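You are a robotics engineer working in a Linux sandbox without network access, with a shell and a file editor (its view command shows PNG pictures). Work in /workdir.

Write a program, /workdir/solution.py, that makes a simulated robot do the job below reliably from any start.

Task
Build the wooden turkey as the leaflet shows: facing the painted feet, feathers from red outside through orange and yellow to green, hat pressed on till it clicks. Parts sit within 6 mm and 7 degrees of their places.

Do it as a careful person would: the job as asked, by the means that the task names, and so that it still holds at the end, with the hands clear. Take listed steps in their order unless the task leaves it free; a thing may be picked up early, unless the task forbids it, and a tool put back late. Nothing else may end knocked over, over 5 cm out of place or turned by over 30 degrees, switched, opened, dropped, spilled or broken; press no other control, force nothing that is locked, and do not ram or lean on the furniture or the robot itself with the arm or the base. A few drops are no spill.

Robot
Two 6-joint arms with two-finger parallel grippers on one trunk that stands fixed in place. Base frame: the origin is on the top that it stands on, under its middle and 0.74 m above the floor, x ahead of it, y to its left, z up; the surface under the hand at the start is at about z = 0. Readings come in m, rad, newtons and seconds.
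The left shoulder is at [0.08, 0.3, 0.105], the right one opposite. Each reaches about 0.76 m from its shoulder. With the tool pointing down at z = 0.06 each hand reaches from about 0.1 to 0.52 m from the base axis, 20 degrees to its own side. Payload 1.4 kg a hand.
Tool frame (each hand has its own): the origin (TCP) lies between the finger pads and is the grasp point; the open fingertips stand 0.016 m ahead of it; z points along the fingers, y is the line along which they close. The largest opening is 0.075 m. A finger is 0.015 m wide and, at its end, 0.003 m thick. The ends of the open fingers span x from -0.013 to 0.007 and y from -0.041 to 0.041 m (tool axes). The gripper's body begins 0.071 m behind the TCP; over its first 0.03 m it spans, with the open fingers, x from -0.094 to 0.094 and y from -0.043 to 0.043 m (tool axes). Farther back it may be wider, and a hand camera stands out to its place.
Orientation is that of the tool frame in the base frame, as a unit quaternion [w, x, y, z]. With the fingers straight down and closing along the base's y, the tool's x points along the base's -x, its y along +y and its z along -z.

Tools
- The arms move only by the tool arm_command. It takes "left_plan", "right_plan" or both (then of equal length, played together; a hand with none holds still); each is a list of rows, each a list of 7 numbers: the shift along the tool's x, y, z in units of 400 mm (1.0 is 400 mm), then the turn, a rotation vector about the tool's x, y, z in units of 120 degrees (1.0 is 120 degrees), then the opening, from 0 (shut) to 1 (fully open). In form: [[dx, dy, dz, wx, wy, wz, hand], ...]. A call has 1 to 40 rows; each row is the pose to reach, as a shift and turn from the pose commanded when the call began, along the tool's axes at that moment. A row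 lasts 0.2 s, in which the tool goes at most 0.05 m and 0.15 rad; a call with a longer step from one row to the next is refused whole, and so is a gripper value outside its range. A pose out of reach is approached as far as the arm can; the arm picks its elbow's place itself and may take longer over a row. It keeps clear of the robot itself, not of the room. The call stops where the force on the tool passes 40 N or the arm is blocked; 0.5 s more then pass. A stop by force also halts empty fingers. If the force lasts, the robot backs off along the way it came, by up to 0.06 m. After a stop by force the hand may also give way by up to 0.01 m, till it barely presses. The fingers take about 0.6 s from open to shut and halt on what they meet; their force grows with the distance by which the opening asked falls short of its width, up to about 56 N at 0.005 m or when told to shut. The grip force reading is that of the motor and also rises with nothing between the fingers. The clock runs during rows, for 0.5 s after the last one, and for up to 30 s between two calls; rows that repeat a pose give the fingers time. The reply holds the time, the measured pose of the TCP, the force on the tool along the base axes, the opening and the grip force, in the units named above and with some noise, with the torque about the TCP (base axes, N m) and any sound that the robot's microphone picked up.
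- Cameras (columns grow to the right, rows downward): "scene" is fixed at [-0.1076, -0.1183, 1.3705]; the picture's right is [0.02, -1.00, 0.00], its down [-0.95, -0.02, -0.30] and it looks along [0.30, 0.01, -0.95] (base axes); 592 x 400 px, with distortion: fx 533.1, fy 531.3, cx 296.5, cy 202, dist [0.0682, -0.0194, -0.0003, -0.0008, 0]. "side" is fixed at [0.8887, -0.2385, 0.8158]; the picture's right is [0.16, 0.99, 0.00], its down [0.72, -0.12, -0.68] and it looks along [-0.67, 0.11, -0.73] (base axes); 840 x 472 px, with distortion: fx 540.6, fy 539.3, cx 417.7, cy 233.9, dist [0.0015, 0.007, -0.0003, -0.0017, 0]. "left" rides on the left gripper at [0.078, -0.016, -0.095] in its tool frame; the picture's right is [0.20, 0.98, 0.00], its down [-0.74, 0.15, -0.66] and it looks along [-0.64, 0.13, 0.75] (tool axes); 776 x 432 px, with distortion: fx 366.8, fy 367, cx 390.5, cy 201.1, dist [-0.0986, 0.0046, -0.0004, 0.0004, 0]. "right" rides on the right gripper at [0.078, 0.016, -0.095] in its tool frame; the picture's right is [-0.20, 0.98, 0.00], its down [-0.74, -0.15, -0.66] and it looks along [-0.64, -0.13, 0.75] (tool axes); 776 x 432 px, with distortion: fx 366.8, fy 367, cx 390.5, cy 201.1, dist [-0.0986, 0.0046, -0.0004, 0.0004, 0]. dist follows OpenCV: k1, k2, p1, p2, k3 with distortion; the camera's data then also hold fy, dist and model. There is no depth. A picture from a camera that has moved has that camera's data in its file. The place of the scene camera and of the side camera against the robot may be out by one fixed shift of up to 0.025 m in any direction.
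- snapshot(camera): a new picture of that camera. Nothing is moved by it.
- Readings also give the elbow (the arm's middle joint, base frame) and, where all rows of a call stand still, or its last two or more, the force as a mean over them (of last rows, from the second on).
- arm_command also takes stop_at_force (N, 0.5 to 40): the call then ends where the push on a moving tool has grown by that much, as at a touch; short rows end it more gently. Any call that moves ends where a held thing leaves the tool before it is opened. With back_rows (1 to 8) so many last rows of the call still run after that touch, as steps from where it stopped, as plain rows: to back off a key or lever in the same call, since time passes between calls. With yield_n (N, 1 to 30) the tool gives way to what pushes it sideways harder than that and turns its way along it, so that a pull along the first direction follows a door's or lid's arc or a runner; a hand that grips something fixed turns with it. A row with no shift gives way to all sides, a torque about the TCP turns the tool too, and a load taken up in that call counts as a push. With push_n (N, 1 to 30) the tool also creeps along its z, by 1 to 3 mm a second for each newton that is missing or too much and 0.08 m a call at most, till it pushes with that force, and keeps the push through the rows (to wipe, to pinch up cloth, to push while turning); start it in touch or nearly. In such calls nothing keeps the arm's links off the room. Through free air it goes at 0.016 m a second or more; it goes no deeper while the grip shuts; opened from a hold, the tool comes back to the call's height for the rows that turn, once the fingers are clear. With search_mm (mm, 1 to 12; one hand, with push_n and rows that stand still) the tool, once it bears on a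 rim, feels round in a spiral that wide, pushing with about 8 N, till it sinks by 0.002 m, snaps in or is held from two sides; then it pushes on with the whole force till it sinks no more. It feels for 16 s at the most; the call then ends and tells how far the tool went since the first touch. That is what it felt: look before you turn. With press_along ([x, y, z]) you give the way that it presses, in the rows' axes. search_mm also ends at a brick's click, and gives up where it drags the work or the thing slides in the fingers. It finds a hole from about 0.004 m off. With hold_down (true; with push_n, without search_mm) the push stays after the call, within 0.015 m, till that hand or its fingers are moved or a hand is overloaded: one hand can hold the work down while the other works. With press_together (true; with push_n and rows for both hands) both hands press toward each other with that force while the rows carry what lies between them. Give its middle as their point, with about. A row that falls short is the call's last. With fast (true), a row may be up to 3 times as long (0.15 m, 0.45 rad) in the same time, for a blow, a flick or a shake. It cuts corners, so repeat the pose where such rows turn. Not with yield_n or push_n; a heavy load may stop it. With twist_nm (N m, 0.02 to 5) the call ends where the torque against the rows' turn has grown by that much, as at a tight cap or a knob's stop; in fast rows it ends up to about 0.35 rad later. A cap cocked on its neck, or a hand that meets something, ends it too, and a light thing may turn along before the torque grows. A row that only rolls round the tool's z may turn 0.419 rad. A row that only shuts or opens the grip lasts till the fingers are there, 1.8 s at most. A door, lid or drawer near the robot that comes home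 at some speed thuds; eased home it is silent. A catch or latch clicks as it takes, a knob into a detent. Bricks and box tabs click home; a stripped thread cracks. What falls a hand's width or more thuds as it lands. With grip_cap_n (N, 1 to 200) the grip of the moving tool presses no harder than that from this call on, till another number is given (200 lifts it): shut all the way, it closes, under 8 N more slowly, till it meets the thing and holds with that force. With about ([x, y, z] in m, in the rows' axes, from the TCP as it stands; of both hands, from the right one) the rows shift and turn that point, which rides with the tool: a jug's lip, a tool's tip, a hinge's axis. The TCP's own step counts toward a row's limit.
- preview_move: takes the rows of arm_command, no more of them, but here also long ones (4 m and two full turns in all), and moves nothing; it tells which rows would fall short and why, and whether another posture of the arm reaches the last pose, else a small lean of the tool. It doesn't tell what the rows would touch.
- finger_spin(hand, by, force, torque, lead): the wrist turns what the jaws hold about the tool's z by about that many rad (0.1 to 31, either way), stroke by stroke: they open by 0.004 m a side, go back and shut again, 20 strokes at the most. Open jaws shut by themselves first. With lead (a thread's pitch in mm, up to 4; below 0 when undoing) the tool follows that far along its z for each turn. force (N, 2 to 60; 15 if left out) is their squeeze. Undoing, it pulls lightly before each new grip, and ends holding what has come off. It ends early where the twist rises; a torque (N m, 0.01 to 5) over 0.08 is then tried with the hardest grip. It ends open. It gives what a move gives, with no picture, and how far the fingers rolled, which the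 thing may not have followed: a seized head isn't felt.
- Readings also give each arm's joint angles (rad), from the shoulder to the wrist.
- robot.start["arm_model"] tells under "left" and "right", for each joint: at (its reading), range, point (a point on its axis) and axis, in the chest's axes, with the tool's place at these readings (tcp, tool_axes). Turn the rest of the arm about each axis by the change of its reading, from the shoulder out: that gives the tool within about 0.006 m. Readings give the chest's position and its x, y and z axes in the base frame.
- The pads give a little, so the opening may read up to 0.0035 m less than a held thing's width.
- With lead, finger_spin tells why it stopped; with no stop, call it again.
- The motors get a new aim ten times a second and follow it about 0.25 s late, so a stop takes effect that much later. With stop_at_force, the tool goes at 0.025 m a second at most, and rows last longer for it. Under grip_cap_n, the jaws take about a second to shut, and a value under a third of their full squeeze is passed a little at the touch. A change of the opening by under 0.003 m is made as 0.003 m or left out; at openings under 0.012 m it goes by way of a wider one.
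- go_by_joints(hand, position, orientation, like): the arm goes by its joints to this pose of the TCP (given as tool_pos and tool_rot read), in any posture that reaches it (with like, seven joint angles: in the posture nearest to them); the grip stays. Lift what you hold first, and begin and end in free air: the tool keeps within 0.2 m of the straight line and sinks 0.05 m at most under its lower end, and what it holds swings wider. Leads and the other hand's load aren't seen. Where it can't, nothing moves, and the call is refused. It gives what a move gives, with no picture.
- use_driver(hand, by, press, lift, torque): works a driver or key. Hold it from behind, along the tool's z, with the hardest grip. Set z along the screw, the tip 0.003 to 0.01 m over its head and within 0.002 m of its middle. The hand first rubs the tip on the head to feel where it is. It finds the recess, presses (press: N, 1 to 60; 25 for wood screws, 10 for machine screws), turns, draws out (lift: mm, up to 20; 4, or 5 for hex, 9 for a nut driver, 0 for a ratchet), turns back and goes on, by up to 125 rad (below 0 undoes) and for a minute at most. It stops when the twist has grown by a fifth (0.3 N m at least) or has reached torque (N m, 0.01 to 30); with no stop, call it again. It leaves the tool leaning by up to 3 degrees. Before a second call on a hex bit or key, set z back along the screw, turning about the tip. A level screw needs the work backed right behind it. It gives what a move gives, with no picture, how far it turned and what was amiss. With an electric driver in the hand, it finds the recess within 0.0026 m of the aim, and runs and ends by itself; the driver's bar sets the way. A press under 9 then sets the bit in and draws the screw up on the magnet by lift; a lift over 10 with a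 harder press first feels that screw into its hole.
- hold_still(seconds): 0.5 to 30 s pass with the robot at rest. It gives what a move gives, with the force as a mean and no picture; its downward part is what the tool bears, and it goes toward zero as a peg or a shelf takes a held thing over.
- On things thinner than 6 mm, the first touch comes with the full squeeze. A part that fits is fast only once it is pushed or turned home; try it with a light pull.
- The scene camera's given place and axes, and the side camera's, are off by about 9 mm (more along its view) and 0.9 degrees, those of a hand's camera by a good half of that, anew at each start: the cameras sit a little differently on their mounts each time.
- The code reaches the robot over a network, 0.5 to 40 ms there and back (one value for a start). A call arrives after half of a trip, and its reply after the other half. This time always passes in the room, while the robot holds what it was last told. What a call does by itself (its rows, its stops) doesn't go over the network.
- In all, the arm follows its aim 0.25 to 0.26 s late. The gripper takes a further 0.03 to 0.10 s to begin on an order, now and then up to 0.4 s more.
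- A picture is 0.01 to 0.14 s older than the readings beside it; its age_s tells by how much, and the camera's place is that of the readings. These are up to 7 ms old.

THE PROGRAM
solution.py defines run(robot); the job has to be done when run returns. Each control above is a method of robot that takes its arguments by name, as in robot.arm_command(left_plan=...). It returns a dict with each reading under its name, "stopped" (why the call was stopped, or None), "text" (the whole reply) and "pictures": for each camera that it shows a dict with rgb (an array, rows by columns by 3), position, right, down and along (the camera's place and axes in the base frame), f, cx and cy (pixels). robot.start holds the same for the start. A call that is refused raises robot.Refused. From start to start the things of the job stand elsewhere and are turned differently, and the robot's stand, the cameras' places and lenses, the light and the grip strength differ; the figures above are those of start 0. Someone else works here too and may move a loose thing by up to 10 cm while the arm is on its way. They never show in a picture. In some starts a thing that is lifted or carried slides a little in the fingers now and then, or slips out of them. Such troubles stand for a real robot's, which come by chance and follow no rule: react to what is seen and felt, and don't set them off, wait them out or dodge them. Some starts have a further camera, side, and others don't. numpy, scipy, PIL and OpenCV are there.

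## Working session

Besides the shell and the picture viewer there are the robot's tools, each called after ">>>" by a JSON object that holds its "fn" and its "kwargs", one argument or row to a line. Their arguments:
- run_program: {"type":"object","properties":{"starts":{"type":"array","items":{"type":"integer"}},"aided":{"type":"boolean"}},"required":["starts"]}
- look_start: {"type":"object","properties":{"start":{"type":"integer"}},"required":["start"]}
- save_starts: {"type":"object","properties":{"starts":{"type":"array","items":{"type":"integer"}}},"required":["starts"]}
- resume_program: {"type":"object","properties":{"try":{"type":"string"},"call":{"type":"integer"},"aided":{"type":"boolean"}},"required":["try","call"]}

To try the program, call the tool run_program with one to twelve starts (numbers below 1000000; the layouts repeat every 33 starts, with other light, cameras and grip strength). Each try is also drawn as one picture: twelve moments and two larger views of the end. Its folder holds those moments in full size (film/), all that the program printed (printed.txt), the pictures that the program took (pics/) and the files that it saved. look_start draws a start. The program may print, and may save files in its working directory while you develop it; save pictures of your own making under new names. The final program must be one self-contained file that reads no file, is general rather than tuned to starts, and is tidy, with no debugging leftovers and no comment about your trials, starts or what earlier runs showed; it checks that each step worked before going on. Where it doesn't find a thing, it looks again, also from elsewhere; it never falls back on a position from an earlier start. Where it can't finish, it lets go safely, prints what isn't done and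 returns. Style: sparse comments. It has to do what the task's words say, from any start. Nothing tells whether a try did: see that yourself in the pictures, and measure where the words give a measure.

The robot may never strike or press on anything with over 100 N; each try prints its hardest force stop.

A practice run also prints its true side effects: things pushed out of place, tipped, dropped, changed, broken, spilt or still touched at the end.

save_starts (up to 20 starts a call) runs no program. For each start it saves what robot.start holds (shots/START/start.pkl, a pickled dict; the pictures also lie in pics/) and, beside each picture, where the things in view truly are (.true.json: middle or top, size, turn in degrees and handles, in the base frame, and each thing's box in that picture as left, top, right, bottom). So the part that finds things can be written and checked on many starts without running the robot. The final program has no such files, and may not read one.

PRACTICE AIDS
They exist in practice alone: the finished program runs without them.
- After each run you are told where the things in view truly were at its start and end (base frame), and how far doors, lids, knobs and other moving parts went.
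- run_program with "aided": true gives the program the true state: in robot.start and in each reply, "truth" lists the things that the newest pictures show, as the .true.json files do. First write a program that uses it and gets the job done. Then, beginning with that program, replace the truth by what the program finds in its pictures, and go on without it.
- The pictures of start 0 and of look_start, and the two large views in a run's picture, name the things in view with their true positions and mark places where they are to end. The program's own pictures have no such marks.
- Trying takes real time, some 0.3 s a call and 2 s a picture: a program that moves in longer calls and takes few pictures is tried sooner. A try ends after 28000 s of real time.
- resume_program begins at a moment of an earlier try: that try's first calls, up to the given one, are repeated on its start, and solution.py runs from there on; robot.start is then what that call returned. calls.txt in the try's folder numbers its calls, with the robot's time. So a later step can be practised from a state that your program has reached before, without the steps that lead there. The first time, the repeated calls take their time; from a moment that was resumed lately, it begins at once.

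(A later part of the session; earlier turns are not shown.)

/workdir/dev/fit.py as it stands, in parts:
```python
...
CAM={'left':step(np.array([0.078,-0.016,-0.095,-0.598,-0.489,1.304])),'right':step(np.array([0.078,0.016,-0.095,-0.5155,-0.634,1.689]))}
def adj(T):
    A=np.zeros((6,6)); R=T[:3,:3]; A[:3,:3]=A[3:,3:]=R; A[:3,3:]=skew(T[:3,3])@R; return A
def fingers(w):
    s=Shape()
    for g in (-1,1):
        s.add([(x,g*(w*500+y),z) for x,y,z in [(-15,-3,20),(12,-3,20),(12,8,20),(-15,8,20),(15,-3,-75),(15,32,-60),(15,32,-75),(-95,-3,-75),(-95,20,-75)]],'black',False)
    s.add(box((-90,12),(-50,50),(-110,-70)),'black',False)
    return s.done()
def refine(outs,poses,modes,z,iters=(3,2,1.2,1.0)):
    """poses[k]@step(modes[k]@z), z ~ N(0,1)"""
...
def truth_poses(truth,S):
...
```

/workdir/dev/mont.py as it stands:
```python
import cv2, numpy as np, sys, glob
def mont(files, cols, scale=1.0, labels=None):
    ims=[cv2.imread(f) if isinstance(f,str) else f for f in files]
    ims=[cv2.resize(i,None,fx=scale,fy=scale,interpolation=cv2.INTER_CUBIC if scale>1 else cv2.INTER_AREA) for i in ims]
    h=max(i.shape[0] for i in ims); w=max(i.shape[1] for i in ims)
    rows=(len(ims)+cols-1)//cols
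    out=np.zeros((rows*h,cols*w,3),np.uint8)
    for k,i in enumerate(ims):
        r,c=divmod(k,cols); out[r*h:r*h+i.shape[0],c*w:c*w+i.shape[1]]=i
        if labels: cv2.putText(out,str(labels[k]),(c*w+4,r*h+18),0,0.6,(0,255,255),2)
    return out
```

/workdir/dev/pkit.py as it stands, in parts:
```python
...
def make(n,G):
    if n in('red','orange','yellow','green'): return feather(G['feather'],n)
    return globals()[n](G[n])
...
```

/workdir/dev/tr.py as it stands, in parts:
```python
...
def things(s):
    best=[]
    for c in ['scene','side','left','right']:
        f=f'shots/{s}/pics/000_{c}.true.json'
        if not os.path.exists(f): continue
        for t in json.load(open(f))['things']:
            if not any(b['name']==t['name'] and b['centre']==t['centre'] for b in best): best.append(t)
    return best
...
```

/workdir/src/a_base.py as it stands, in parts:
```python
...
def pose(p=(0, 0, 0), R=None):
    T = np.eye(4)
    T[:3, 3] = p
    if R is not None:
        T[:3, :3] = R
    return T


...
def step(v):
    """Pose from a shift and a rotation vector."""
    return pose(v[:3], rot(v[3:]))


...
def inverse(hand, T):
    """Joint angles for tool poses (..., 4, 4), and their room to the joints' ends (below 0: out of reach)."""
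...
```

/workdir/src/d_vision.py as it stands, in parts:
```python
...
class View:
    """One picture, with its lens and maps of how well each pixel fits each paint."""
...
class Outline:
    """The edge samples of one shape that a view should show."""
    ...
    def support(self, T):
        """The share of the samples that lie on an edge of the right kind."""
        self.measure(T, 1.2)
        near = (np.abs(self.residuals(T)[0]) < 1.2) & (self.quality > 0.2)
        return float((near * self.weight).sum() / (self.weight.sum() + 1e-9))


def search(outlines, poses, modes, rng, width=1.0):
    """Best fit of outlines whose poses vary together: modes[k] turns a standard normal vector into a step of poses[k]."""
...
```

```bash
cd /workdir/dev; python3 -c "import matplotlib; print(matplotlib.__version__)"; cat > k2.py <<'EOF'
from fit import *
import pkit
G=pickle.load(open('G.pkl','rb'))
G['stand'].update(H=26,X=100,Y=80); G['rack'].update(H=26,X=115,Y=100); G['quiver'].update(H=22,X=105,Y=65)
S={n:pkit.make(n,G) for n in pkit.ALL}
for n in ('stand','rack','quiver'):
    s=S[n]; s.rank[s.points[:,2]<1e-4]=1e9
out={}
for run in ['009_start0','009_start5']:
    D=pickle.load(open(f'/workdir/runs/{run}/shots.pkl','rb')); things=truth_poses(D['truth'],S)
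    bal={h:np.array([0.05,0.05,4.9,1])*0.01 for h in HANDS}
    for k,s in enumerate(D['shots']):
        h=s['cam']; v=View(h,s['pic'],bal[h]); fg=[(fingers(0),inv(CAM[h]))]
        best=None
        for trial in range(3):
            C=v.given
            for f in (1,0.25,0.05):
                scene=[(S[n],inv(C)@T) for n,T in things]+fg
                outs=[];poses=[];modes=[]
                for n,T in things[:1]:
                    Tc=inv(C)@T; o=Outline(v,S[n],Tc,scene,3)
                    outs.append(o);poses.append(Tc);modes.append(-adj(inv(Tc))@np.diag([0.006]*3+[0.03]*3)*f)
                z=search(outs,poses,modes,rng) if f>0.1 else np.zeros(6); z=refine(outs,poses,modes,z)
                C=poses[0]@step(modes[0]@z); C=things[0][1]@inv(C)
            sup=outs[0].support(inv(C)@things[0][1])
            if best is None or sup>best[0]: best=(sup,C,len(outs[0]))
            if sup>0.7: break
        out[run,k]=best; print(k,round(best[0],2),best[2],end='; ')
    print()
pickle.dump(out,open('cams2.pkl','wb'))
EOF
time python3 k2.py; python3 - <<'EOF'
import pickle,numpy as np
np.set_printoptions(precision=1,suppress=True,linewidth=170)
for run in ['009_start0','009_start5']:
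    log=pickle.load(open(f'/workdir/runs/{run}/log.pkl','rb')); q0=log[0][1]
    print(q0*57.3)
    for tag,qc,q,t,f,tq in log: print(tag,round((qc-q0)[0]*1e3),(q-q0)*1e3,(qc-q)*1e3,t,np.array(f))
EOF
```

```text
0 0.94 433; 1 0.93 432; 2 0.93 382; 3 0.95 384; 4 0.94 385; 5 0.94 387; 6 0.94 394; 7 0.93 393; 8 0.93 395; 9 0.92 398; 10 0.92 408; 11 0.92 408; 12 0.92 407; 13 0.92 408; 14 0.92 402; 15 0.92 403; 16 0.92 395; 17 0.93 394; 18 0.93 395; 19 0.93 392; 20 0.94 390; 21 0.95 390; 22 0.94 443; 23 0.94 439; 24 0.95 434; 25 0.95 432; 26 0.94 439; 27 0.97 436; 28 0.97 436; 29 0.98 437; 30 0.98 437; 31 0.98 436; 32 0.97 439; 33 0.96 434; 34 0.96 438; 35 0.97 433; 36 0.95 430; 37 0.94 430; 38 0.94 426; 39 0.95 370; 40 0.94 384; 41 0.99 454; 42 0.95 494; 43 0.96 449; 44 0.87 412; 45 0.93 319; 46 0.97 495; 47 0.98 393; 48 0.93 469; 49 0.94 410; 50 1.0 451; 51 0.92 480; 52 1.0 275; 53 0.98 409; 54 0.98 439; 55 1.0 339; 56 0.98 333; 57 0.96 494; 58 0.98 470; 59 0.93 454; 60 0.98 225; 61 0.94 470; 62 0.98 519; 63 0.98 489; 64 0.98 396; 65 0.97 454; 66 0.96 393; 67 0.95 562; 68 0.98 486; 69 1.0 358; 70 0.99 504; 71 0.97 276; 72 0.96 563; 73 1.0 385; 74 0.95 520; 75 0.9 503; 76 0.94 407; 77 0.97 457; 78 0.98 412; 79 0.96 567; 80 0.99 337; 81 0.96 467; 82 0.98 441; 83 0.95 491; 84 0.96 371; 
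0 0.99 437; 1 0.99 437; 2 0.99 452; 3 0.99 464; 4 0.99 477; 5 0.99 491; 6 0.98 506; 7 0.97 523; 8 0.97 549; 9 0.95 584; 10 0.94 594; 11 0.94 594; 12 0.95 596; 13 0.94 598; 14 0.94 595; 15 0.97 551; 16 0.97 543; 17 0.97 534; 18 0.98 520; 19 0.99 509; 20 0.98 493; 21 0.99 482; 22 0.98 476; 23 0.99 466; 24 0.99 455; 25 0.99 439; 26 0.99 411; 27 0.99 391; 28 0.99 377; 29 0.99 374; 30 0.99 374; 31 0.99 374; 32 0.99 381; 33 0.99 390; 34 0.99 401; 35 0.99 417; 36 0.99 425; 37 0.99 446; 38 0.99 455; 39 0.99 464; 40 0.99 469; 41 0.96 558; 42 1.0 390; 43 0.99 412; 44 0.97 367; 45 0.99 294; 46 0.95 516; 47 0.96 461; 48 0.97 412; 49 0.97 313; 50 0.89 459; 51 0.88 258; 52 0.92 315; 53 0.89 522; 54 0.86 84; 55 0.9 82; 56 0.91 121; 57 0.9 314; [  0.1  25.2  95.5  82.5 -39.9  18.2]
stair 0 [  1.7 -13.4  10.2  -8.5  12.  -12.6] [ -1.7  13.4 -10.2   8.5 -12.   12.6] 16.2 [-3.5  0.7 -1.3]
stair 4 [  5.7 -13.4  10.2  -8.5  12.   -1.6] [-1.7 17.4 -6.2 16.5 -4.   9.6] 17.1 [-2.2  0.7 -0.2]
stair 8 [  5.7 -10.4  10.2   3.5  12.    7.4] [ 2.3 18.4 -2.2 12.5  4.   8.6] 18.1 [-1.6  0.3  0.2]
stair 12 [ 7.7 -3.4 10.2 12.5 15.  12.4] [ 4.3 15.4  1.8 11.5  9.  11.6] 19.1 [-1.  -0.2 -0.6]
stair 16 [ 8.7 -1.4 12.2 14.5 17.  19.4] [ 7.3 17.4  3.8 17.5 15.  12.6] 20.1 [-0.2 -0.3  0.9]
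stair 20 [14.7  7.6 12.2 28.5 31.  28.4] [ 5.3 12.4  7.8 11.5  9.  11.6] 21.1 [-0.7 -0.1  0.4]
stair 24 [15.7 10.6 14.2 35.5 36.  33.4] [ 8.3 13.4  9.8 12.5 12.  14.6] 22.0 [-0.7 -1.   1.1]
stair 28 [21.7 10.6 14.2 40.5 45.  42.4] [ 6.3 17.4 13.8 15.5 11.  13.6] 23.0 [-0.1  0.1  0.1]
stair 32 [22.7 14.6 22.2 44.5 55.  52.4] [ 9.3 17.4  9.8 19.5  9.  11.6] 24.0 [-0.1 -0.2  0.4]
stair 36 [22.7 21.6 24.2 44.5 60.  54.4] [13.3 14.4 11.8 27.5 12.  17.6] 25.0 [ 0.3 -0.8  0.9]
stair 32 [22.7 21.6 24.2 44.5 60.  56.4] [ 9.3 10.4  7.8 19.5  4.   7.6] 25.9 [-1.2 -0.5  1.3]
stair 28 [22.7 19.6 22.2 44.5 60.  54.4] [ 5.3  8.4  5.8 11.5 -4.   1.6] 26.9 [ 0.3 -0.2  0.5]
stair 24 [22.7 19.6 22.2 44.5 59.  54.4] [  1.3   4.4   1.8   3.5 -11.   -6.4] 27.9 [ 0.3  0.1 -0.4]
stair 20 [19.7 19.6 22.2 44.5 52.  47.4] [  0.3   0.4  -2.2  -4.5 -12.   -7.4] 28.9 [-0.5  0.9  0.4]
stair 16 [17.7 19.6 22.2 44.5 52.  42.4] [ -1.7  -3.6  -6.2 -12.5 -20.  -10.4] 29.8 [-0.6  0.9 -0.2]
stair 12 [15.7 19.6 22.2 42.5 40.  35.4] [ -3.7  -7.6 -10.2 -18.5 -16.  -11.4] 30.8 [-0.6  0.2 -0.2]
stair 8 [14.7 19.6 21.2 31.5 31.  28.4] [ -6.7 -11.6 -13.2 -15.5 -15.  -12.4] 31.8 [ 0.4  0.1 -0.5]
stair 4 [ 8.7 17.6 21.2 17.5 22.  19.4] [ -4.7 -13.6 -17.2  -9.5 -14.  -11.4] 32.8 [-0.2  0.4 -0.9]
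stair 0 [ 3.7 17.6 19.2 14.5 13.   8.4] [ -3.7 -17.6 -19.2 -14.5 -13.   -8.4] 33.8 [-0.7  1.1 -1.5]
stair -4 [-1.3 17.6 15.2  7.5  5.   0.4] [ -2.7 -21.6 -19.2 -15.5 -13.   -8.4] 34.7 [-0.5  0.  -1.4]
stair -8 [-1.3 12.6 12.2 -1.5  1.  -1.6] [ -6.7 -20.6 -20.2 -14.5 -17.  -14.4] 35.7 [-0.6 -0.1 -1.1]
stair -12 [ -6.3  10.6   5.2  -4.5  -9.  -17.6] [ -5.7 -22.6 -17.2 -19.5 -15.   -6.4] 36.7 [-1.3 -0.4 -2.3]
stair -16 [ -8.3   5.6  -1.8 -15.5 -13.  -19.6] [ -7.7 -21.6 -14.2 -16.5 -19.  -12.4] 37.7 [ 0.1  0.5 -0.9]
stair -20 [-13.3   2.6  -3.8 -24.5 -25.  -27.6] [ -6.7 -22.6 -16.2 -15.5 -15.  -12.4] 38.6 [ 0.5 -0.5 -0.6]
stair -24 [-17.3  -1.4  -6.8 -32.5 -35.  -36.6] [ -6.7 -22.6 -17.2 -15.5 -13.  -11.4] 39.6 [ 0.3  0.2 -0.5]
stair -28 [-18.3  -3.4 -15.8 -43.5 -41.  -43.6] [ -9.7 -24.6 -12.2 -12.5 -15.  -12.4] 40.6 [ 0.7  0.6 -1. ]
stair -32 [-27.3 -11.4 -17.8 -51.5 -51.  -53.6] [ -4.7 -20.6 -14.2 -12.5 -13.  -10.4] 41.6 [ 0.4  0.6 -0.1]
stair -36 [-27.3 -11.4 -20.8 -57.5 -56.  -64.6] [ -8.7 -24.6 -15.2 -14.5 -16.   -7.4] 42.5 [ 0.3  0.9 -0.8]
stair -32 [-29.3 -13.4 -20.8 -60.5 -58.  -62.6] [ -2.7 -18.6 -11.2  -3.5  -6.   -1.4] 43.5 [ 0.7 -0.2 -0.1]
stair -28 [-27.3 -13.4 -20.8 -62.5 -58.  -62.6] [ -0.7 -14.6  -7.2   6.5   2.    6.6] 44.5 [ 0.2 -0.5 -0.9]
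stair -24 [-25.3 -13.4 -20.8 -58.5 -58.  -60.6] [  1.3 -10.6  -3.2  10.5  10.   12.6] 45.5 [ 0.3 -0.2 -1.1]
stair -20 [-22.3 -13.4 -18.8 -51.5 -55.  -57.6] [ 2.3 -6.6 -1.2 11.5 15.  17.6] 46.5 [-0.3 -0.4 -0.4]
stair -16 [-22.3 -13.4 -18.8 -46.5 -42.  -43.6] [ 6.3 -2.6  2.8 14.5 10.  11.6] 47.4 [ 0.6 -1.4 -0.9]
stair -12 [-20.3 -13.4 -18.8 -43.5 -39.  -33.6] [ 8.3  1.4  6.8 19.5 15.   9.6] 48.4 [ 0.6 -1.1  1.6]
stair -8 [-15.3 -13.4 -17.8 -29.5 -30.  -31.6] [ 7.3  5.4  9.8 13.5 14.  15.6] 49.4 [ 0.2 -0.6 -0.4]
stair -4 [-10.3 -13.4 -13.8 -24.5 -22.  -12.6] [ 6.3  9.4  9.8 16.5 14.   4.6] 50.4 [ 0.5 -0.1  0.4]
stair 0 [ -6.3 -11.4 -10.8 -15.5 -16.  -10.6] [ 6.3 11.4 10.8 15.5 16.  10.6] 51.3 [-0.1 -0.3  0.9]
stair 4 [ -4.3 -11.4  -6.8  -8.5  -2.   -3.6] [ 8.3 15.4 10.8 16.5 10.  11.6] 52.3 [0.7 0.3 0.1]
stair 8 [  1.7 -10.4  -4.8   2.5   1.    1.4] [ 6.3 18.4 12.8 13.5 15.  14.6] 53.4 [-0.1 -0.8  0.6]
stair 12 [ 5.7 -3.4 -1.8  7.5 13.  17.4] [ 6.3 15.4 13.8 16.5 11.   6.6] 54.4 [-1.  -0.8  1. ]
wait 12 [ 7.7 -3.4 -1.8  9.5 15.  17.4] [ 4.3 15.4 13.8 14.5  9.   6.6] 56.9 [-0.8 -1.5  0.4]
wait 12 [ 7.7 -3.4  0.2  9.5 15.  17.4] [ 4.3 15.4 11.8 14.5  9.   6.6] 59.5 [ 0.1 -0.6  0.1]
wait 12 [ 7.7 -3.4  0.2  9.5 15.  17.4] [ 4.3 15.4 11.8 14.5  9.   6.6] 62.0 [-0.3 -0.7 -0.2]
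wait 12 [ 7.7 -1.4  0.2  9.5 15.  17.4] [ 4.3 13.4 11.8 14.5  9.   6.6] 64.5 [-0.3 -0.5  0.6]
jump -60 [ -52.3  -36.4  -45.8  -99.5  -93.  -104.6] [ -7.7 -23.6 -14.2 -20.5 -27.  -15.4] 66.0 [ 0.6 -0.3 -1.5]
jump+ -60 [ -52.3  -36.4  -45.8 -109.5 -102.  -111.6] [ -7.7 -23.6 -14.2 -10.5 -18.   -8.4] 66.8 [ 1.1 -0.4  0.1]
jump++ -60 [ -53.3  -38.4  -45.8 -111.5 -104.  -111.6] [ -6.7 -21.6 -14.2  -8.5 -16.   -8.4] 67.5 [ 0.9  0.3 -1. ]
jump 60 [42.7 24.6 40.2 44.5 87.  85.4] [17.3 35.4 19.8 75.5 33.  34.6] 69.2 [-0.7 -0.9  0.9]
jump+ 60 [43.7 24.6 43.2 44.5 88.  87.4] [16.3 35.4 16.8 75.5 32.  32.6] 69.9 [ 0.2  0.  -0.4]
jump++ 60 [43.7 24.6 43.2 44.5 88.  89.4] [16.3 35.4 16.8 75.5 32.  30.6] 70.7 [-0.2 -0.6  0.2]
jump -60 [ -67.3  -65.4  -38.8 -118.5 -116.  -116.6] [  7.3   5.4 -21.2  -1.5  -4.   -3.4] 72.2 [ 0.5 -0.3 -1.2]
jump+ -60 [ -67.3  -65.4  -38.8 -137.5 -135.  -130.6] [  7.3   5.4 -21.2  17.5  15.   10.6] 72.9 [ 0.3  0.3 -0.6]
jump++ -60 [ -67.3  -65.4  -38.8 -137.5 -135.  -130.6] [  7.3   5.4 -21.2  17.5  15.   10.6] 73.7 [ 0.6  0.  -1.5]
jump 0 [-20.3 -43.4 -11.8 -48.5 -44.  -38.6] [20.3 43.4 11.8 48.5 44.  38.6] 75.2 [-0.1 -0.2 -0.3]
jump+ 0 [-20.3 -39.4 -11.8 -39.5 -37.  -33.6] [20.3 39.4 11.8 39.5 37.  33.6] 75.9 [-0.8  0.2  0.7]
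jump++ 0 [-20.3 -39.4 -11.8 -39.5 -37.  -33.6] [20.3 39.4 11.8 39.5 37.  33.6] 76.6 [-0.4 -1.3  0.7]
jump 60 [40.7 17.6 45.2 44.5 83.  80.4] [19.3 42.4 14.8 75.5 37.  39.6] 78.2 [-1.2 -0.2  0.5]
jump+ 60 [42.7 17.6 47.2 44.5 90.  89.4] [17.3 42.4 12.8 75.5 30.  30.6] 78.9 [-0.3 -0.7  0.3]
jump++ 60 [42.7 17.6 47.2 44.5 90.  89.4] [17.3 42.4 12.8 75.5 30.  30.6] 79.6 [-0.3  0.5  0.2]
jump 0 [ -4.3  -3.4  22.2 -10.5  -2.   -3.6] [  4.3   3.4 -22.2  10.5   2.    3.6] 81.2 [ 0.6 -0.7 -0.6]
jump+ 0 [ -4.3  -3.4  21.2 -20.5 -11.   -8.6] [  4.3   3.4 -21.2  20.5  11.    8.6] 81.9 [-0.2 -1.1 -1.5]
jump++ 0 [ -4.3  -3.4  21.2 -20.5 -11.   -8.6] [  4.3   3.4 -21.2  20.5  11.    8.6] 82.6 [ 0.8  0.6 -1.9]
[ 22.2 -12.9 116.   74.    0.2 -89.5]
stair 0 [-10.  -10.1 -14.2  -6.6 -12.6   2.4] [10.  10.1 14.2  6.6 12.6 -2.4] 15.8 [ 0.5 -0.2  1.2]
stair 4 [ -8.  -10.1  -7.2  -1.6  -7.6   2.4] [12.  14.1 11.2  9.6 15.6  5.6] 16.7 [ 0.8 -0.6  0.3]
stair 8 [ 2.  -3.1 -7.2  7.4  3.4  9.4] [ 6.  11.1 15.2  8.6 12.6  6.6] 17.7 [ 0.5 -0.2  1.6]
stair 12 [ 4.  -3.1  2.8 15.4  8.4 11.4] [ 8.  15.1  9.2  8.6 15.6 12.6] 18.6 [-0.4 -0.3  0.1]
stair 16 [ 9.   9.9  4.8 24.4 17.4 25.4] [ 7.   6.1 11.2  7.6 14.6  6.6] 19.6 [-0.5 -1.1  0.1]
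stair 20 [16.   9.9 11.8 27.4 27.4 30.4] [ 4.  10.1  8.2 12.6 12.6  9.6] 20.5 [ 0.5 -0.7  0.5]
stair 24 [16.   9.9 14.8 36.4 29.4 39.4] [ 8.  14.1  9.2 11.6 18.6  8.6] 21.4 [ 0.6 -0.9  0.3]
stair 28 [20.  17.9 16.8 47.4 38.4 43.4] [ 8.  10.1 11.2  8.6 17.6 12.6] 22.4 [ 0.3 -0.7  1.7]
stair 32 [27.  21.9 18.8 50.4 52.4 58.4] [ 5.  10.1 13.2 13.6 11.6  5.6] 23.4 [ 0.5 -1.9  1.1]
stair 36 [34.  23.9 25.8 61.4 59.4 65.4] [ 2.  12.1 10.2 10.6 12.6  6.6] 24.3 [ 1.6 -1.   0.2]
stair 32 [32.  23.9 23.8 59.4 59.4 64.4] [-0.   8.1  8.2  4.6  4.6 -0.4] 25.3 [ 0.3 -0.5  1. ]
stair 28 [28.  23.9 23.8 59.4 57.4 58.4] [-0.   4.1  4.2 -3.4 -1.4 -2.4] 26.2 [-0.9 -0.2  0.3]
stair 24 [27.  23.9 23.8 54.4 57.4 55.4] [-3.   0.1  0.2 -6.4 -9.4 -7.4] 27.1 [ 0.5 -0.2  0.1]
stair 20 [25.  23.9 23.8 47.4 52.4 48.4] [ -5.   -3.9  -3.8  -7.4 -12.4  -8.4] 28.1 [-0.9  0.7 -0.1]
stair 16 [25.  23.9 21.8 40.4 46.4 39.4] [ -9.   -7.9  -5.8  -8.4 -14.4  -7.4] 29.1 [-0.3  0.4 -0.7]
stair 12 [18.  23.9 21.8 34.4 34.4 32.4] [ -6.  -11.9  -9.8 -10.4 -10.4  -8.4] 30.0 [-0.5  1.2 -0.8]
stair 8 [18.  23.9 21.8 29.4 27.4 23.4] [-10.  -15.9 -13.8 -13.4 -11.4  -7.4] 30.9 [-1.   0.6 -1.9]
stair 4 [13.  19.9 20.8 19.4 20.4 20.4] [ -9.  -15.9 -16.8 -11.4 -12.4 -12.4] 31.9 [ 0.4 -0.1 -0.3]
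stair 0 [ 9.  17.9 14.8 12.4 13.4  8.4] [ -9.  -17.9 -14.8 -12.4 -13.4  -8.4] 32.8 [-1.   0.5 -1.3]
stair -4 [ 4.  14.9 11.8  5.4  5.4 -0.6] [ -8.  -18.9 -15.8 -13.4 -13.4  -7.4] 33.8 [ 0.6  1.  -0.4]
stair -8 [-1.  10.9  7.8 -3.6 -3.6 -5.6] [ -7.  -18.9 -15.8 -12.4 -12.4 -10.4] 34.7 [-0.4  1.5 -0.4]
stair -12 [ -5.   10.9   4.8 -12.6 -12.6 -16.6] [ -7.  -22.9 -16.8 -11.4 -11.4  -7.4] 35.7 [-0.4  0.9 -1.2]
stair -16 [ -8.    2.9   2.8 -22.6 -19.6 -23.6] [ -8.  -18.9 -18.8  -9.4 -12.4  -8.4] 36.6 [-0.4  1.  -0.2]
stair -20 [ -8.   -1.1  -2.2 -29.6 -22.6 -26.6] [-12.  -18.9 -17.8 -10.4 -17.4 -13.4] 37.6 [ 0.6  0.2 -1.1]
stair -24 [-19.   -8.1  -4.2 -36.6 -38.6 -40.6] [ -5.  -15.9 -19.8 -11.4  -9.4  -7.4] 38.5 [-0.4  1.1 -1.3]
stair -28 [-19.  -10.1 -13.2 -43.6 -42.6 -45.6] [ -9.  -17.9 -14.8 -12.4 -13.4 -10.4] 39.5 [-1.1  1.4 -1. ]
stair -32 [-26.  -15.1 -18.2 -50.6 -49.6 -56.6] [ -6.  -16.9 -13.8 -13.4 -14.4  -7.4] 40.4 [-0.1  1.2 -0.7]
stair -36 [-29.  -15.1 -25.2 -55.6 -59.6 -63.6] [ -7.  -20.9 -10.8 -16.4 -12.4  -8.4] 41.4 [-0.3  1.2 -1.5]
stair -32 [-27.  -20.1 -25.2 -54.6 -57.6 -63.6] [ -5.  -11.9  -6.8  -9.4  -6.4  -0.4] 42.3 [0.4 1.1 0.1]
stair -28 [-27.  -20.1 -23.2 -55.6 -57.6 -63.6] [-1.  -7.9 -4.8 -0.4  1.6  7.6] 43.2 [-0.5  1.3 -0.8]
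stair -24 [-27.  -20.1 -23.2 -54.6 -57.6 -61.6] [ 3.  -3.9 -0.8  6.6  9.6 13.6] 44.2 [-0.4 -0.1 -0.3]
stair -20 [-22.  -20.1 -23.2 -52.6 -50.6 -45.6] [ 2.   0.1  3.2 12.6 10.6  5.6] 45.1 [ 1.1 -0.3  0. ]
stair -16 [-20.  -20.1 -21.2 -45.6 -47.6 -40.6] [ 4.   4.1  5.2 13.6 15.6  8.6] 46.1 [-1.   0.6  1. ]
stair -12 [-19.  -20.1 -21.2 -33.6 -38.6 -31.6] [ 7.   8.1  9.2  9.6 14.6  7.6] 47.0 [-0.4 -0.9  0.2]
stair -8 [-15.  -17.1 -21.2 -26.6 -33.6 -25.6] [ 7.   9.1 13.2 10.6 17.6  9.6] 48.0 [-0.4 -1.  -0.5]
stair -4 [-15.  -17.1 -16.2 -19.6 -26.6 -16.6] [11.  13.1 12.2 11.6 18.6  8.6] 48.9 [ 0.6 -1.   1.7]
stair 0 [ -8.  -15.1 -11.2 -10.6 -14.6 -12.6] [ 8.  15.1 11.2 10.6 14.6 12.6] 49.8 [ 0.1 -0.5  1.6]
stair 4 [-1.  -8.1 -7.2 -3.6 -1.6  1.4] [ 5.  12.1 11.2 11.6  9.6  6.6] 50.8 [-0.7 -1.3  0.8]
stair 8 [ 0.  -3.1 -6.2  7.4  1.4  4.4] [ 8.  11.1 14.2  8.6 14.6 11.6] 51.7 [ 0.6 -0.4  0.7]
stair 12 [ 2.   0.9 -4.2 15.4  6.4 15.4] [10.  11.1 16.2  8.6 17.6  8.6] 52.7 [-0.3 -0.6  1.2]
wait 12 [ 2.   0.9 -4.2 15.4  8.4 16.4] [10.  11.1 16.2  8.6 15.6  7.6] 55.2 [ 1.  -0.4  1.4]
wait 12 [ 2.   0.9 -2.2 17.4  8.4 16.4] [10.  11.1 14.2  6.6 15.6  7.6] 57.7 [ 0.2 -0.8  1.3]
wait 12 [ 4.   0.9 -2.2 17.4  8.4 16.4] [ 8.  11.1 14.2  6.6 15.6  7.6] 60.2 [ 0.1 -0.8  0.1]
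wait 12 [ 4.   2.9 -2.2 17.4  8.4 16.4] [ 8.   9.1 14.2  6.6 15.6  7.6] 62.7 [1.  0.4 1.3]
jump -60 [ -47.   -41.1  -42.2  -99.6  -94.6 -100.6] [-13.  -18.9 -17.8 -20.4 -25.4 -19.4] 64.2 [-0.4  1.5 -0.9]
jump+ -60 [ -48.   -41.1  -44.2 -106.6 -103.6 -107.6] [-12.  -18.9 -15.8 -13.4 -16.4 -12.4] 65.0 [ 0.1  0.8 -2.3]
jump++ -60 [ -48.   -41.1  -46.2 -106.6 -103.6 -107.6] [-12.  -18.9 -13.8 -13.4 -16.4 -12.4] 65.7 [-0.2  0.5 -1.3]
jump 60 [ 58.   50.9  42.8 101.4  94.4 100.4] [ 2.   9.1 17.2 18.6 25.6 19.6] 67.2 [ 0.9 -0.3  1.6]
jump+ 60 [ 58.   50.9  42.8 108.4 104.4 116.4] [ 2.   9.1 17.2 11.6 15.6  3.6] 67.9 [ 0.4 -2.1  0.7]
jump++ 60 [ 58.   50.9  44.8 108.4 104.4 116.4] [ 2.   9.1 15.2 11.6 15.6  3.6] 68.6 [ 1.  -1.   1.2]
jump -60 [-47.  -46.1 -41.2 -90.6 -87.6 -96.6] [-13.  -13.9 -18.8 -29.4 -32.4 -23.4] 70.1 [-0.8  0.5 -2.1]
jump+ -60 [ -47.   -46.1  -42.2 -102.6 -103.6 -107.6] [-13.  -13.9 -17.8 -17.4 -16.4 -12.4] 70.8 [-0.8  1.5 -1.5]
jump++ -60 [ -47.   -46.1  -42.2 -102.6 -103.6 -107.6] [-13.  -13.9 -17.8 -17.4 -16.4 -12.4] 71.6 [ 0.   1.9 -1.5]
jump 0 [ -8.  -13.1 -16.2 -12.6 -21.6 -16.6] [ 8.  13.1 16.2 12.6 21.6 16.6] 73.1 [-0.2 -0.3  0.9]
jump+ 0 [ -7.  -13.1 -16.2  -8.6 -14.6 -11.6] [ 7.  13.1 16.2  8.6 14.6 11.6] 73.8 [-0.2 -0.1  0.7]
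jump++ 0 [ -7.  -13.1 -16.2  -8.6 -14.6 -11.6] [ 7.  13.1 16.2  8.6 14.6 11.6] 74.5 [ 0.6 -0.3  0.6]
jump 60 [ 51.   45.9  49.8 103.4  99.4 102.4] [ 9.  14.1 10.2 16.6 20.6 17.6] 76.0 [ 0.2 -1.1  0.8]
jump+ 60 [ 51.   45.9  49.8 106.4 106.4 109.4] [ 9.  14.1 10.2 13.6 13.6 10.6] 76.7 [ 0.7 -0.8  0.2]
jump++ 60 [ 51.   45.9  49.8 106.4 106.4 109.4] [ 9.  14.1 10.2 13.6 13.6 10.6] 77.4 [ 0.5 -1.5  1.3]
jump 0 [ 7.  14.9 20.8 14.4 20.4 15.4] [ -7.  -14.9 -20.8 -14.4 -20.4 -15.4] 79.0 [-0.3  1.6 -1.8]
jump+ 0 [ 6.  14.9 18.8  8.4 15.4  9.4] [ -6.  -14.9 -18.8  -8.4 -15.4  -9.4] 79.7 [-0.1  0.9 -1.9]
jump++ 0 [ 6.  14.9 18.8  8.4 15.4  9.4] [ -6.  -14.9 -18.8  -8.4 -15.4  -9.4] 80.4 [-0.2 -0.5 -1.6]Traceback (most recent call last):
  File "<string>", line 1, in <module>
    import matplotlib; print(matplotlib.__version__)
    ^^^^^^^^^^^^^^^^^
ModuleNotFoundError: No module named 'matplotlib'
Traceback (most recent call last):
  File "/workdir/dev/k2.py", line 23, in <module>
    z=search(outs,poses,modes,rng) if f>0.1 else np.zeros(6); z=refine(outs,poses,modes,z)
      ~~~~~~^^^^^^^^^^^^^^^^^^^^^^
  File "/workdir/src/d_vision.py", line 217, in search
    rows = [np.flatnonzero(rng.random(len(o)) < max(260 / total, 30 / len(o))) for o in outlines]
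                                                    ~~~~^~~~~~~
ZeroDivisionError: division by zero

real	0m17.713s
user	0m17.931s
sys	0m0.258s
```

```bash
cd /workdir/dev; sed -i 's/^                z=search(outs,poses,modes,rng) if f>0.1/                if len(outs[0])<20: break\n                z=search(outs,poses,modes,rng) if f>0.1/; s/sup=outs\[0\].support(inv(C)@things\[0\]\[1\])/sup=outs[0].support(inv(C)@things[0][1]) if len(outs[0])>=20 else 0/; s/; print(k,round(best\[0\],2),best\[2\],end=.; .)//' k2.py; python3 k2.py; cat > k3.py <<'EOF'
from fit import *
np.set_printoptions(precision=1,suppress=True,linewidth=190)
cams=pickle.load(open('cams2.pkl','rb'))
run='009_start5'
D=pickle.load(open(f'/workdir/runs/{run}/shots.pkl','rb'))
s0=D['shots'][1]; h='right'
def tool(s): return pose(s['last'][h+'_tool_pos'],Rotation.from_quat(s['last'][h+'_tool_rot'],scalar_first=True).as_matrix())
M=inv(tool(s0))@cams[run,1][1]
q0=inverse(h,tool(s0))[0]
for k,s in enumerate(D['shots'][:41]):
    given=View(h,s['pic'],np.array([0.05,0.05,4.9,1])).given
    qv=inverse(h,cams[run,k][1]@inv(M))[0]; qt=inverse(h,tool(s))[0]; qg=inverse(h,given@inv(CAM[h]))[0]
    if k==0: g0=qg-qt
    print(k,(qt-q0)*1e3,(s['q'][h]-qt)*1e3,(qg-qt-g0)*1e3,(qv-qt)*1e3,((cams[run,k][1]@inv(M))[:3,3]-tool(s)[:3,3])*1e3)
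D=pickle.load(open(f'/workdir/runs/009_start0/shots.pkl','rb'))
for k in (7,8,9,10): print(D['shots'][k]['last']['text'][:700],'\n')
print(D['shots'][0]['pic'].keys(), D['shots'][0]['pic']['position'],D['shots'][0]['pic']['right'])
EOF
python3 k3.py
```

```text
0 [-0.2  0.4 -0.7  0.3 -0.  -0.2] [ 1.1 -0.6  1.6  0.1  1.   1.4] [0. 0. 0. 0. 0. 0.] [ 0.5 -0.4  0.2 -0.1  0.4  0.9] [-0.1  0.   0. ]
1 [0. 0. 0. 0. 0. 0.] [ 0.9 -0.2  0.9  0.4  1.   1.2] [ 0.3  0.5 -0.4  0.2  0.  -0.1] [ 0. -0.  0. -0. -0.  0.] [-0.  0.  0.]
2 [2.5 1.8 6.  6.1 4.6 1.2] [ 0.4 -2.   1.9 -0.8  1.3  0. ] [-0.2 -1.2  1.6 -1.1  0.7 -0.4] [-0.8 -1.7  0.7 -1.1  0.8 -1. ] [ 0.2 -0.3  0.2]
3 [14.5  8.3  7.2 15.1 16.3 10. ] [-1.6 -1.5  0.7 -0.7  0.7 -1.8] [-2.8 -0.2  0.5 -0.6 -0.7 -2.8] [-1.5 -2.3  0.8 -1.7  0.6 -3.6] [ 0.4 -0.3  0.3]
4 [13.6  6.9 18.7 21.7 20.   9.1] [ 1.2 -0.  -0.8  0.7  2.   1. ] [-0.6  1.5 -2.   1.3  0.4 -0.5] [-0.6 -0.1 -2.4 -0.3  1.9 -2.5] [ 0.8 -0.1  0.7]
5 [21.4 18.8 20.7 29.2 31.7 24.2] [-1.5  1.1 -0.8  2.2 -0.7  0. ] [-2.4  0.7 -2.3  3.1 -1.1 -2.4] [-2.3  1.3 -5.1  1.   1.1 -5. ] [ 1.3 -0.2  1.1]
6 [26.7 19.4 26.8 33.4 40.9 29.5] [ 0.2  0.5  0.1  1.   0.1 -0.3] [-1.2  1.1 -1.7  1.4 -0.6 -1.2] [-1.1  0.3 -3.8 -0.5  2.2 -4.6] [ 1.3 -0.1  1. ]
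7 [26.9 18.4 31.  42.6 43.9 37.1] [ 0.   1.5 -1.2  0.8 -0.9  1.1] [-1.1  1.3 -1.6  2.  -1.6 -0.9] [-0.7  1.4 -5.1 -0.5  2.3 -3.8] [1.6 0.1 1.1]
8 [30.6 28.1 32.  52.8 52.1 41.4] [ 0.3 -0.3 -0.1  1.6 -0.1  0.8] [-1.5  0.5 -1.2  1.6 -1.2 -1.3] [-1.5 -0.4 -5.4 -0.7  2.6 -5.4] [ 1.8 -0.   1.5]
9 [37.1 32.8 33.5 57.6 65.2 56.7] [ 0.8 -1.   0.3 -0.2  0.8  0.5] [-1.2 -0.4  0.6  0.2 -1.  -1. ] [-0.  -0.3 -5.1 -1.7  4.5 -4.4] [2.  0.  1.5]
10 [42.7 32.1 39.6 67.4 71.5 62.9] [2.2 1.7 1.3 1.  1.5 1.3] [-0.5  0.9 -0.1  0.8 -0.8 -0.5] [-0.2  0.2 -5.9 -1.8  4.9 -5.7] [2.3 0.1 1.6]
11 [41.6 32.1 39.5 67.3 71.5 61.8] [ 1.2  1.7 -0.7 -0.9  1.4  1.3] [-0.4  1.  -0.5  0.9 -0.6 -0.1] [ 1.4  0.9 -6.3 -0.5  5.6 -3.7] [2.  0.2 1.6]
12 [38.4 34.9 39.  65.9 70.  58.5] [ 0.5 -1.1 -0.1  0.5  1.  -1.4] [-0.9 -0.6  0.2  0.6  0.3 -2.1] [ 4.4 -1.4 -5.3  0.8  6.8 -4.4] [1.5 0.4 1.9]
13 [38.8 34.2 38.3 61.7 71.5 54.4] [-0.9 -0.3  0.5 -0.3 -0.5 -0.3] [-3.3 -0.5  1.  -0.5 -1.9 -3.2] [ 4.2 -0.3 -4.4  0.9  5.3 -4. ] [1.2 0.5 1.4]
14 [37.5 34.  38.4 55.8 65.7 50. ] [-1.6 -0.2  0.4 -1.4  0.2 -2.8] [-2.7 -0.2 -0.2 -0.1 -1.9 -4.2] [ 5.3 -0.9 -3.4  0.1  5.1 -5.5] [1.1 0.8 1.2]
15 [34.  33.6 36.6 48.4 58.1 36.1] [ 1.9  0.2  0.3 -1.   1.9  2.1] [-0.1 -0.2  1.9 -1.6  0.6  0.1] [ 7.6 -0.2 -2.1  0.3  6.5 -1.6] [0.6 0.9 0.9]
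16 [28.6 32.5 36.5 42.4 46.8 30.3] [ 0.3  1.3  0.4 -1.   1.2  0.8] [-1.5  1.   0.2  0.2  0.1 -1. ] [ 6.8  1.  -2.1  1.3  5.5 -1.8] [0.4 0.7 0.6]
17 [28.3 32.5 37.1 35.9 40.9 22.7] [ 0.5  1.4 -0.3  0.4  0.1 -0.5] [-1.6  0.4 -0.2  1.  -1.3 -2.6] [ 6.3  0.5 -2.2  2.4  3.7 -2.9] [0.1 0.8 0.7]
18 [23.2 29.2 36.1 25.5 34.1 16.2] [ 0.7  0.7 -0.2  0.8 -0.1  3. ] [-1.1  1.  -0.4  0.4 -0.7  0.4] [ 7.2  0.7 -1.4  1.9  4.   1. ] [-0.2  0.9  0.4]
19 [20.1 28.5 29.9 19.5 28.1  8.5] [-0.2 -0.7 -0.  -0.1 -1.2 -1.4] [-1.8  0.4 -0.5  0.8 -1.3 -3. ] [ 5.5 -0.6  0.2  1.5  2.7 -2.9] [-0.3  0.7  0.2]
20 [14.  25.8 26.  10.9 18.1 -2. ] [ 0.8 -1.   0.9  1.5  0.8  0.2] [-0.6 -0.1 -1.3  1.2 -0.1 -1.6] [ 6.6 -0.3 -0.   2.2  3.  -1.6] [-0.5  0.8  0.2]
21 [10.8 21.4 22.5  4.3 10.8 -7.9] [-0.9 -0.6  0.3 -0.9 -0.8  1.1] [-2.3 -0.5  0.3 -0.5 -1.8 -1.8] [ 5.  -0.7  2.1  0.4  1.1 -1.3] [-0.7  0.7 -0.3]
22 [  6.3  20.3  20.   -5.3   1.5 -19.5] [-0.4  0.5 -0.1 -0.3 -0.5  1.7] [-1.9  0.6 -0.6  0.1 -0.7 -0.5] [4.9 1.1 0.6 2.2 1.2 0.2] [-0.8  0.7 -0.4]
23 [  1.8  12.1  18.5 -15.4  -5.2 -25.3] [ 1.1  0.7 -0.6 -0.2 -0.9  0.5] [-1.6  0.7 -1.5  1.4 -0.6 -2.1] [6.4 1.  2.2 1.5 1.5 0.9] [-1.   0.9 -0.8]
24 [  0.3   9.6  10.7 -21.7  -9.5 -28.1] [ 2.5 -0.8  2.2 -1.   0.5  0.3] [-0.5  0.4  0.4 -0.6  0.3 -2.1] [ 6.2 -0.3  4.5  0.1  1.6 -1.1] [-1.2  0.8 -1.1]
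25 [ -7.7   1.   11.5 -30.4 -24.8 -42.5] [-0.4  0.8 -0.6  0.8 -0.2  0.7] [-2.   0.9 -1.   1.3 -0.5 -1.7] [ 3.4  2.1  2.4  2.4 -0.9 -0.7] [-1.2  0.5 -1.2]
26 [ -9.2   0.    3.1 -37.4 -29.6 -47.8] [ 1.1 -0.2 -1.2  0.8  0.6  1. ] [-0.4  1.4 -1.4  0.8  0.6 -1. ] [5.5 0.2 4.5 1.  0.5 0.1] [-1.5  0.7 -1.3]
27 [-14.   -4.9  -2.4 -46.1 -34.5 -55.3] [-1.1 -0.3 -0.7  2.5 -1.6 -2.5] [-2.3 -0.  -1.3  2.1 -1.9 -4.3] [ 1.4  1.2  3.5  2.5 -4.2 -4.3] [-1.4  0.6 -1.5]
28 [-17.4  -5.6  -8.9 -48.7 -45.2 -64.9] [-0.8  0.4 -1.3  0.1 -0.8  0.1] [-2.1  1.2 -0.6  0.5 -1.1 -2.6] [ 2.5  2.7  4.   2.  -3.6 -1.7] [-1.5  0.7 -1.9]
29 [-16.  -12.   -7.9 -49.  -44.2 -63.5] [-0.1  1.8 -2.2  1.3  0.2 -1.3] [-2.8  1.9 -2.2  1.7 -1.3 -3.5] [ 0.8  3.2  3.   2.  -5.5 -3.8] [-1.2  0.8 -1.8]
30 [-16.7 -12.7  -6.2 -49.9 -44.3 -64.2] [ 0.6  2.5 -1.9  1.3  0.3 -0.6] [-2.2  2.9 -3.2  2.3 -0.7 -2.1] [ 1.4  3.9  1.1  3.  -5.4 -3.2] [-1.1  0.9 -1.5]
31 [-16.6 -11.2  -7.8 -47.1 -44.7 -64.1] [ 0.5  1.  -0.3 -0.6  0.7  1.3] [-1.3  1.4 -1.7  0.9  0.6 -1.7] [ 1.3  1.9  3.3  0.1 -4.9 -3. ] [-0.9  0.9 -1.5]
32 [-10.5 -10.9  -7.6 -45.6 -36.2 -46.9] [-0.7  0.7 -0.5  0.  -0.8  0.1] [-1.4  1.6 -0.3  0.1 -0.9 -2.2] [-4.5  2.9  1.5  1.6 -7.  -5.4] [-0.5 -0.1 -1.3]
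33 [-10.9 -10.6  -7.7 -40.  -34.  -42.1] [1.7 0.4 1.5 1.4 0.  0.3] [-1.1  0.6 -1.   2.   0.7 -1.4] [-2.4 -0.   4.4 -0.2 -3.4 -2.4] [-0.8 -0.3 -1.3]
34 [ -6.8 -11.3  -5.2 -27.7 -25.5 -32.7] [-1.4  1.1 -0.9  1.1  0.5 -0.1] [-2.6  1.3 -2.   2.  -0.6 -3.2] [-2.9  0.2  1.9  0.7 -2.9 -3.8] [-0.4 -0.4 -0.7]
35 [ -3.8  -5.3  -6.7 -18.1 -17.3 -24.4] [-0.3 -1.8  0.5 -1.6 -2.8 -2.4] [-3.  -0.3  0.3 -0.4 -2.2 -3.6] [-3.6 -0.9  2.2 -0.3 -4.2 -4.5] [-0.3 -0.3 -0.6]
36 [ -2.8  -5.9  -1.5 -14.5 -11.1 -16.6] [-1.3 -1.3  0.4  1.9 -1.9 -1.2] [-2.6  0.  -0.6  1.9 -2.2 -3. ] [-3.3 -0.5  0.6  1.5 -3.7 -4.5] [-0.4 -0.3 -0.2]
37 [  2.4  -4.3   4.   -4.   -1.  -13.1] [ 0.5 -0.9 -0.1  0.4  0.  -0.7] [-0.  -0.1 -0.5  1.1  0.4 -0.8] [-2.  -0.1  0.7 -0.1 -0.9 -3.7] [ 0.1 -0.3 -0.2]
38 [ 8.6  1.4  6.2  2.9  9.7 -1.8] [1.3 0.5 1.6 0.5 2.2 2. ] [-0.3  0.2  0.4  0.3  0.8 -0.1] [-0.  -0.9  0.9 -0.6  1.3 -1.3] [ 0.  -0.2  0. ]
39 [ 9.8  6.6  9.3 14.1 13.2  3.7] [ 1.1  0.3 -0.4  0.3  1.7 -0.5] [ 0.2  1.4 -1.4  0.7  0.5 -0.7] [-0.9  0.8 -1.9 -0.1  0.6 -3.4] [ 0.7 -0.   0.4]
40 [12.4 11.3  9.5 23.7 20.7 15.1] [ 0.5 -0.5  1.4 -1.3 -0.7 -0.9] [-2.3 -0.5 -0.2  0.8 -0.7 -3.9] [-1.5 -0.6 -1.7 -0.3  0.6 -4.9] [ 0.7 -0.2  0.6]
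t: 22.0
left_tool_pos: [0.3184, 0.2996, 0.2293]
left_tool_rot: [0.261, 0.004, 0.965, 0.004]
left_wrist_force: [0.6, 0.6, 1.1]
left_torque: [0.04, -0.02, -0.03]
left_gripper_width: 0.0
left_gripper_force: 39.7
left_joint angles: [0.009, -0.291, 0.0, 1.689, 1.215, 1.581, -0.003]
left_elbow: [0.004, 0.3003, 0.3578]
right_tool_pos: [0.3077, -0.1818, 0.1068]
right_tool_rot: [-0.271, 0.226, 0.896, 0.271]
right_wrist_force: [-0.7, -1.0, 1.1]
right_torque: [0.0, -0.06, -0.01]
right_gripper_width: 0.0
right_gripper_force: 43.0
right_joint angles: [0.017, 0.45, 0.0, 1.681, 1.475, 0.911, 0.351]
right_elbow: [0.195, -0.298, 0.3432]
right joints allow a turn about the tool's z of: [1.745, -1.571]
chest p 

t: 23.0
left_tool_pos: [0.3184, 0.2996, 0.2293]
left_tool_rot: [0.261, 0.004, 0.965, 0.004]
left_wrist_force: [0.9, 0.7, 1.3]
left_torque: [0.04, 0.01, -0.05]
left_gripper_width: 0.0
left_gripper_force: 39.3
left_joint angles: [0.009, -0.291, 0.0, 1.689, 1.215, 1.581, -0.003]
left_elbow: [0.004, 0.3003, 0.3578]
right_tool_pos: [0.3059, -0.1811, 0.1062]
right_tool_rot: [-0.275, 0.227, 0.896, 0.264]
right_wrist_force: [-0.1, 0.1, 0.1]
right_torque: [0.02, -0.07, 0.0]
right_gripper_width: 0.0
right_gripper_force: 43.3
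right_joint angles: [0.023, 0.45, 0.0, 1.681, 1.48, 0.92, 0.36]
right_elbow: [0.195, -0.2969, 0.343]
right joints allow a turn about the tool's z of: [1.745, -1.222]
chest positio 

t: 24.0
left_tool_pos: [0.3185, 0.2997, 0.2289]
left_tool_rot: [0.261, 0.004, 0.965, 0.004]
left_wrist_force: [0.6, 0.4, 1.2]
left_torque: [0.0, 0.0, -0.06]
left_gripper_width: 0.0
left_gripper_force: 39.0
left_joint angles: [0.009, -0.291, 0.0, 1.689, 1.215, 1.581, -0.003]
left_elbow: [0.004, 0.3003, 0.3578]
right_tool_pos: [0.3028, -0.1819, 0.1042]
right_tool_rot: [-0.283, 0.233, 0.895, 0.255]
right_wrist_force: [-0.1, -0.2, 0.4]
right_torque: [0.05, -0.03, 0.0]
right_gripper_width: 0.0
right_gripper_force: 43.2
right_joint angles: [0.024, 0.454, 0.0, 1.689, 1.484, 0.93, 0.37]
right_elbow: [0.196, -0.2969, 0.342]
right joints allow a turn about the tool's z of: [1.745, -0.873]
chest positi 

t: 25.0
left_tool_pos: [0.3184, 0.2997, 0.2289]
left_tool_rot: [0.261, 0.004, 0.965, 0.004]
left_wrist_force: [0.5, 0.6, 0.8]
left_torque: [0.03, 0.02, 0.01]
left_gripper_width: 0.0
left_gripper_force: 39.3
left_joint angles: [0.009, -0.291, 0.0, 1.689, 1.215, 1.581, -0.003]
left_elbow: [0.004, 0.3003, 0.3578]
right_tool_pos: [0.3023, -0.1824, 0.1022]
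right_tool_rot: [-0.287, 0.234, 0.894, 0.251]
right_wrist_force: [0.3, -0.8, 0.9]
right_torque: [0.02, -0.09, 0.01]
right_gripper_width: 0.0
right_gripper_force: 42.7
right_joint angles: [0.024, 0.461, 0.0, 1.691, 1.484, 0.935, 0.372]
right_elbow: [0.197, -0.2969, 0.3421]
right joints allow a turn about the tool's z of: [1.571, -0.698]
chest po 

dict_keys(['position', 'right', 'down', 'along', 'f', 'cx', 'cy', 'fy', 'dist', 'model', 'age_s', 'rgb']) [ 0.3 -0.2  0.2] [0.7 0.7 0.3]
```

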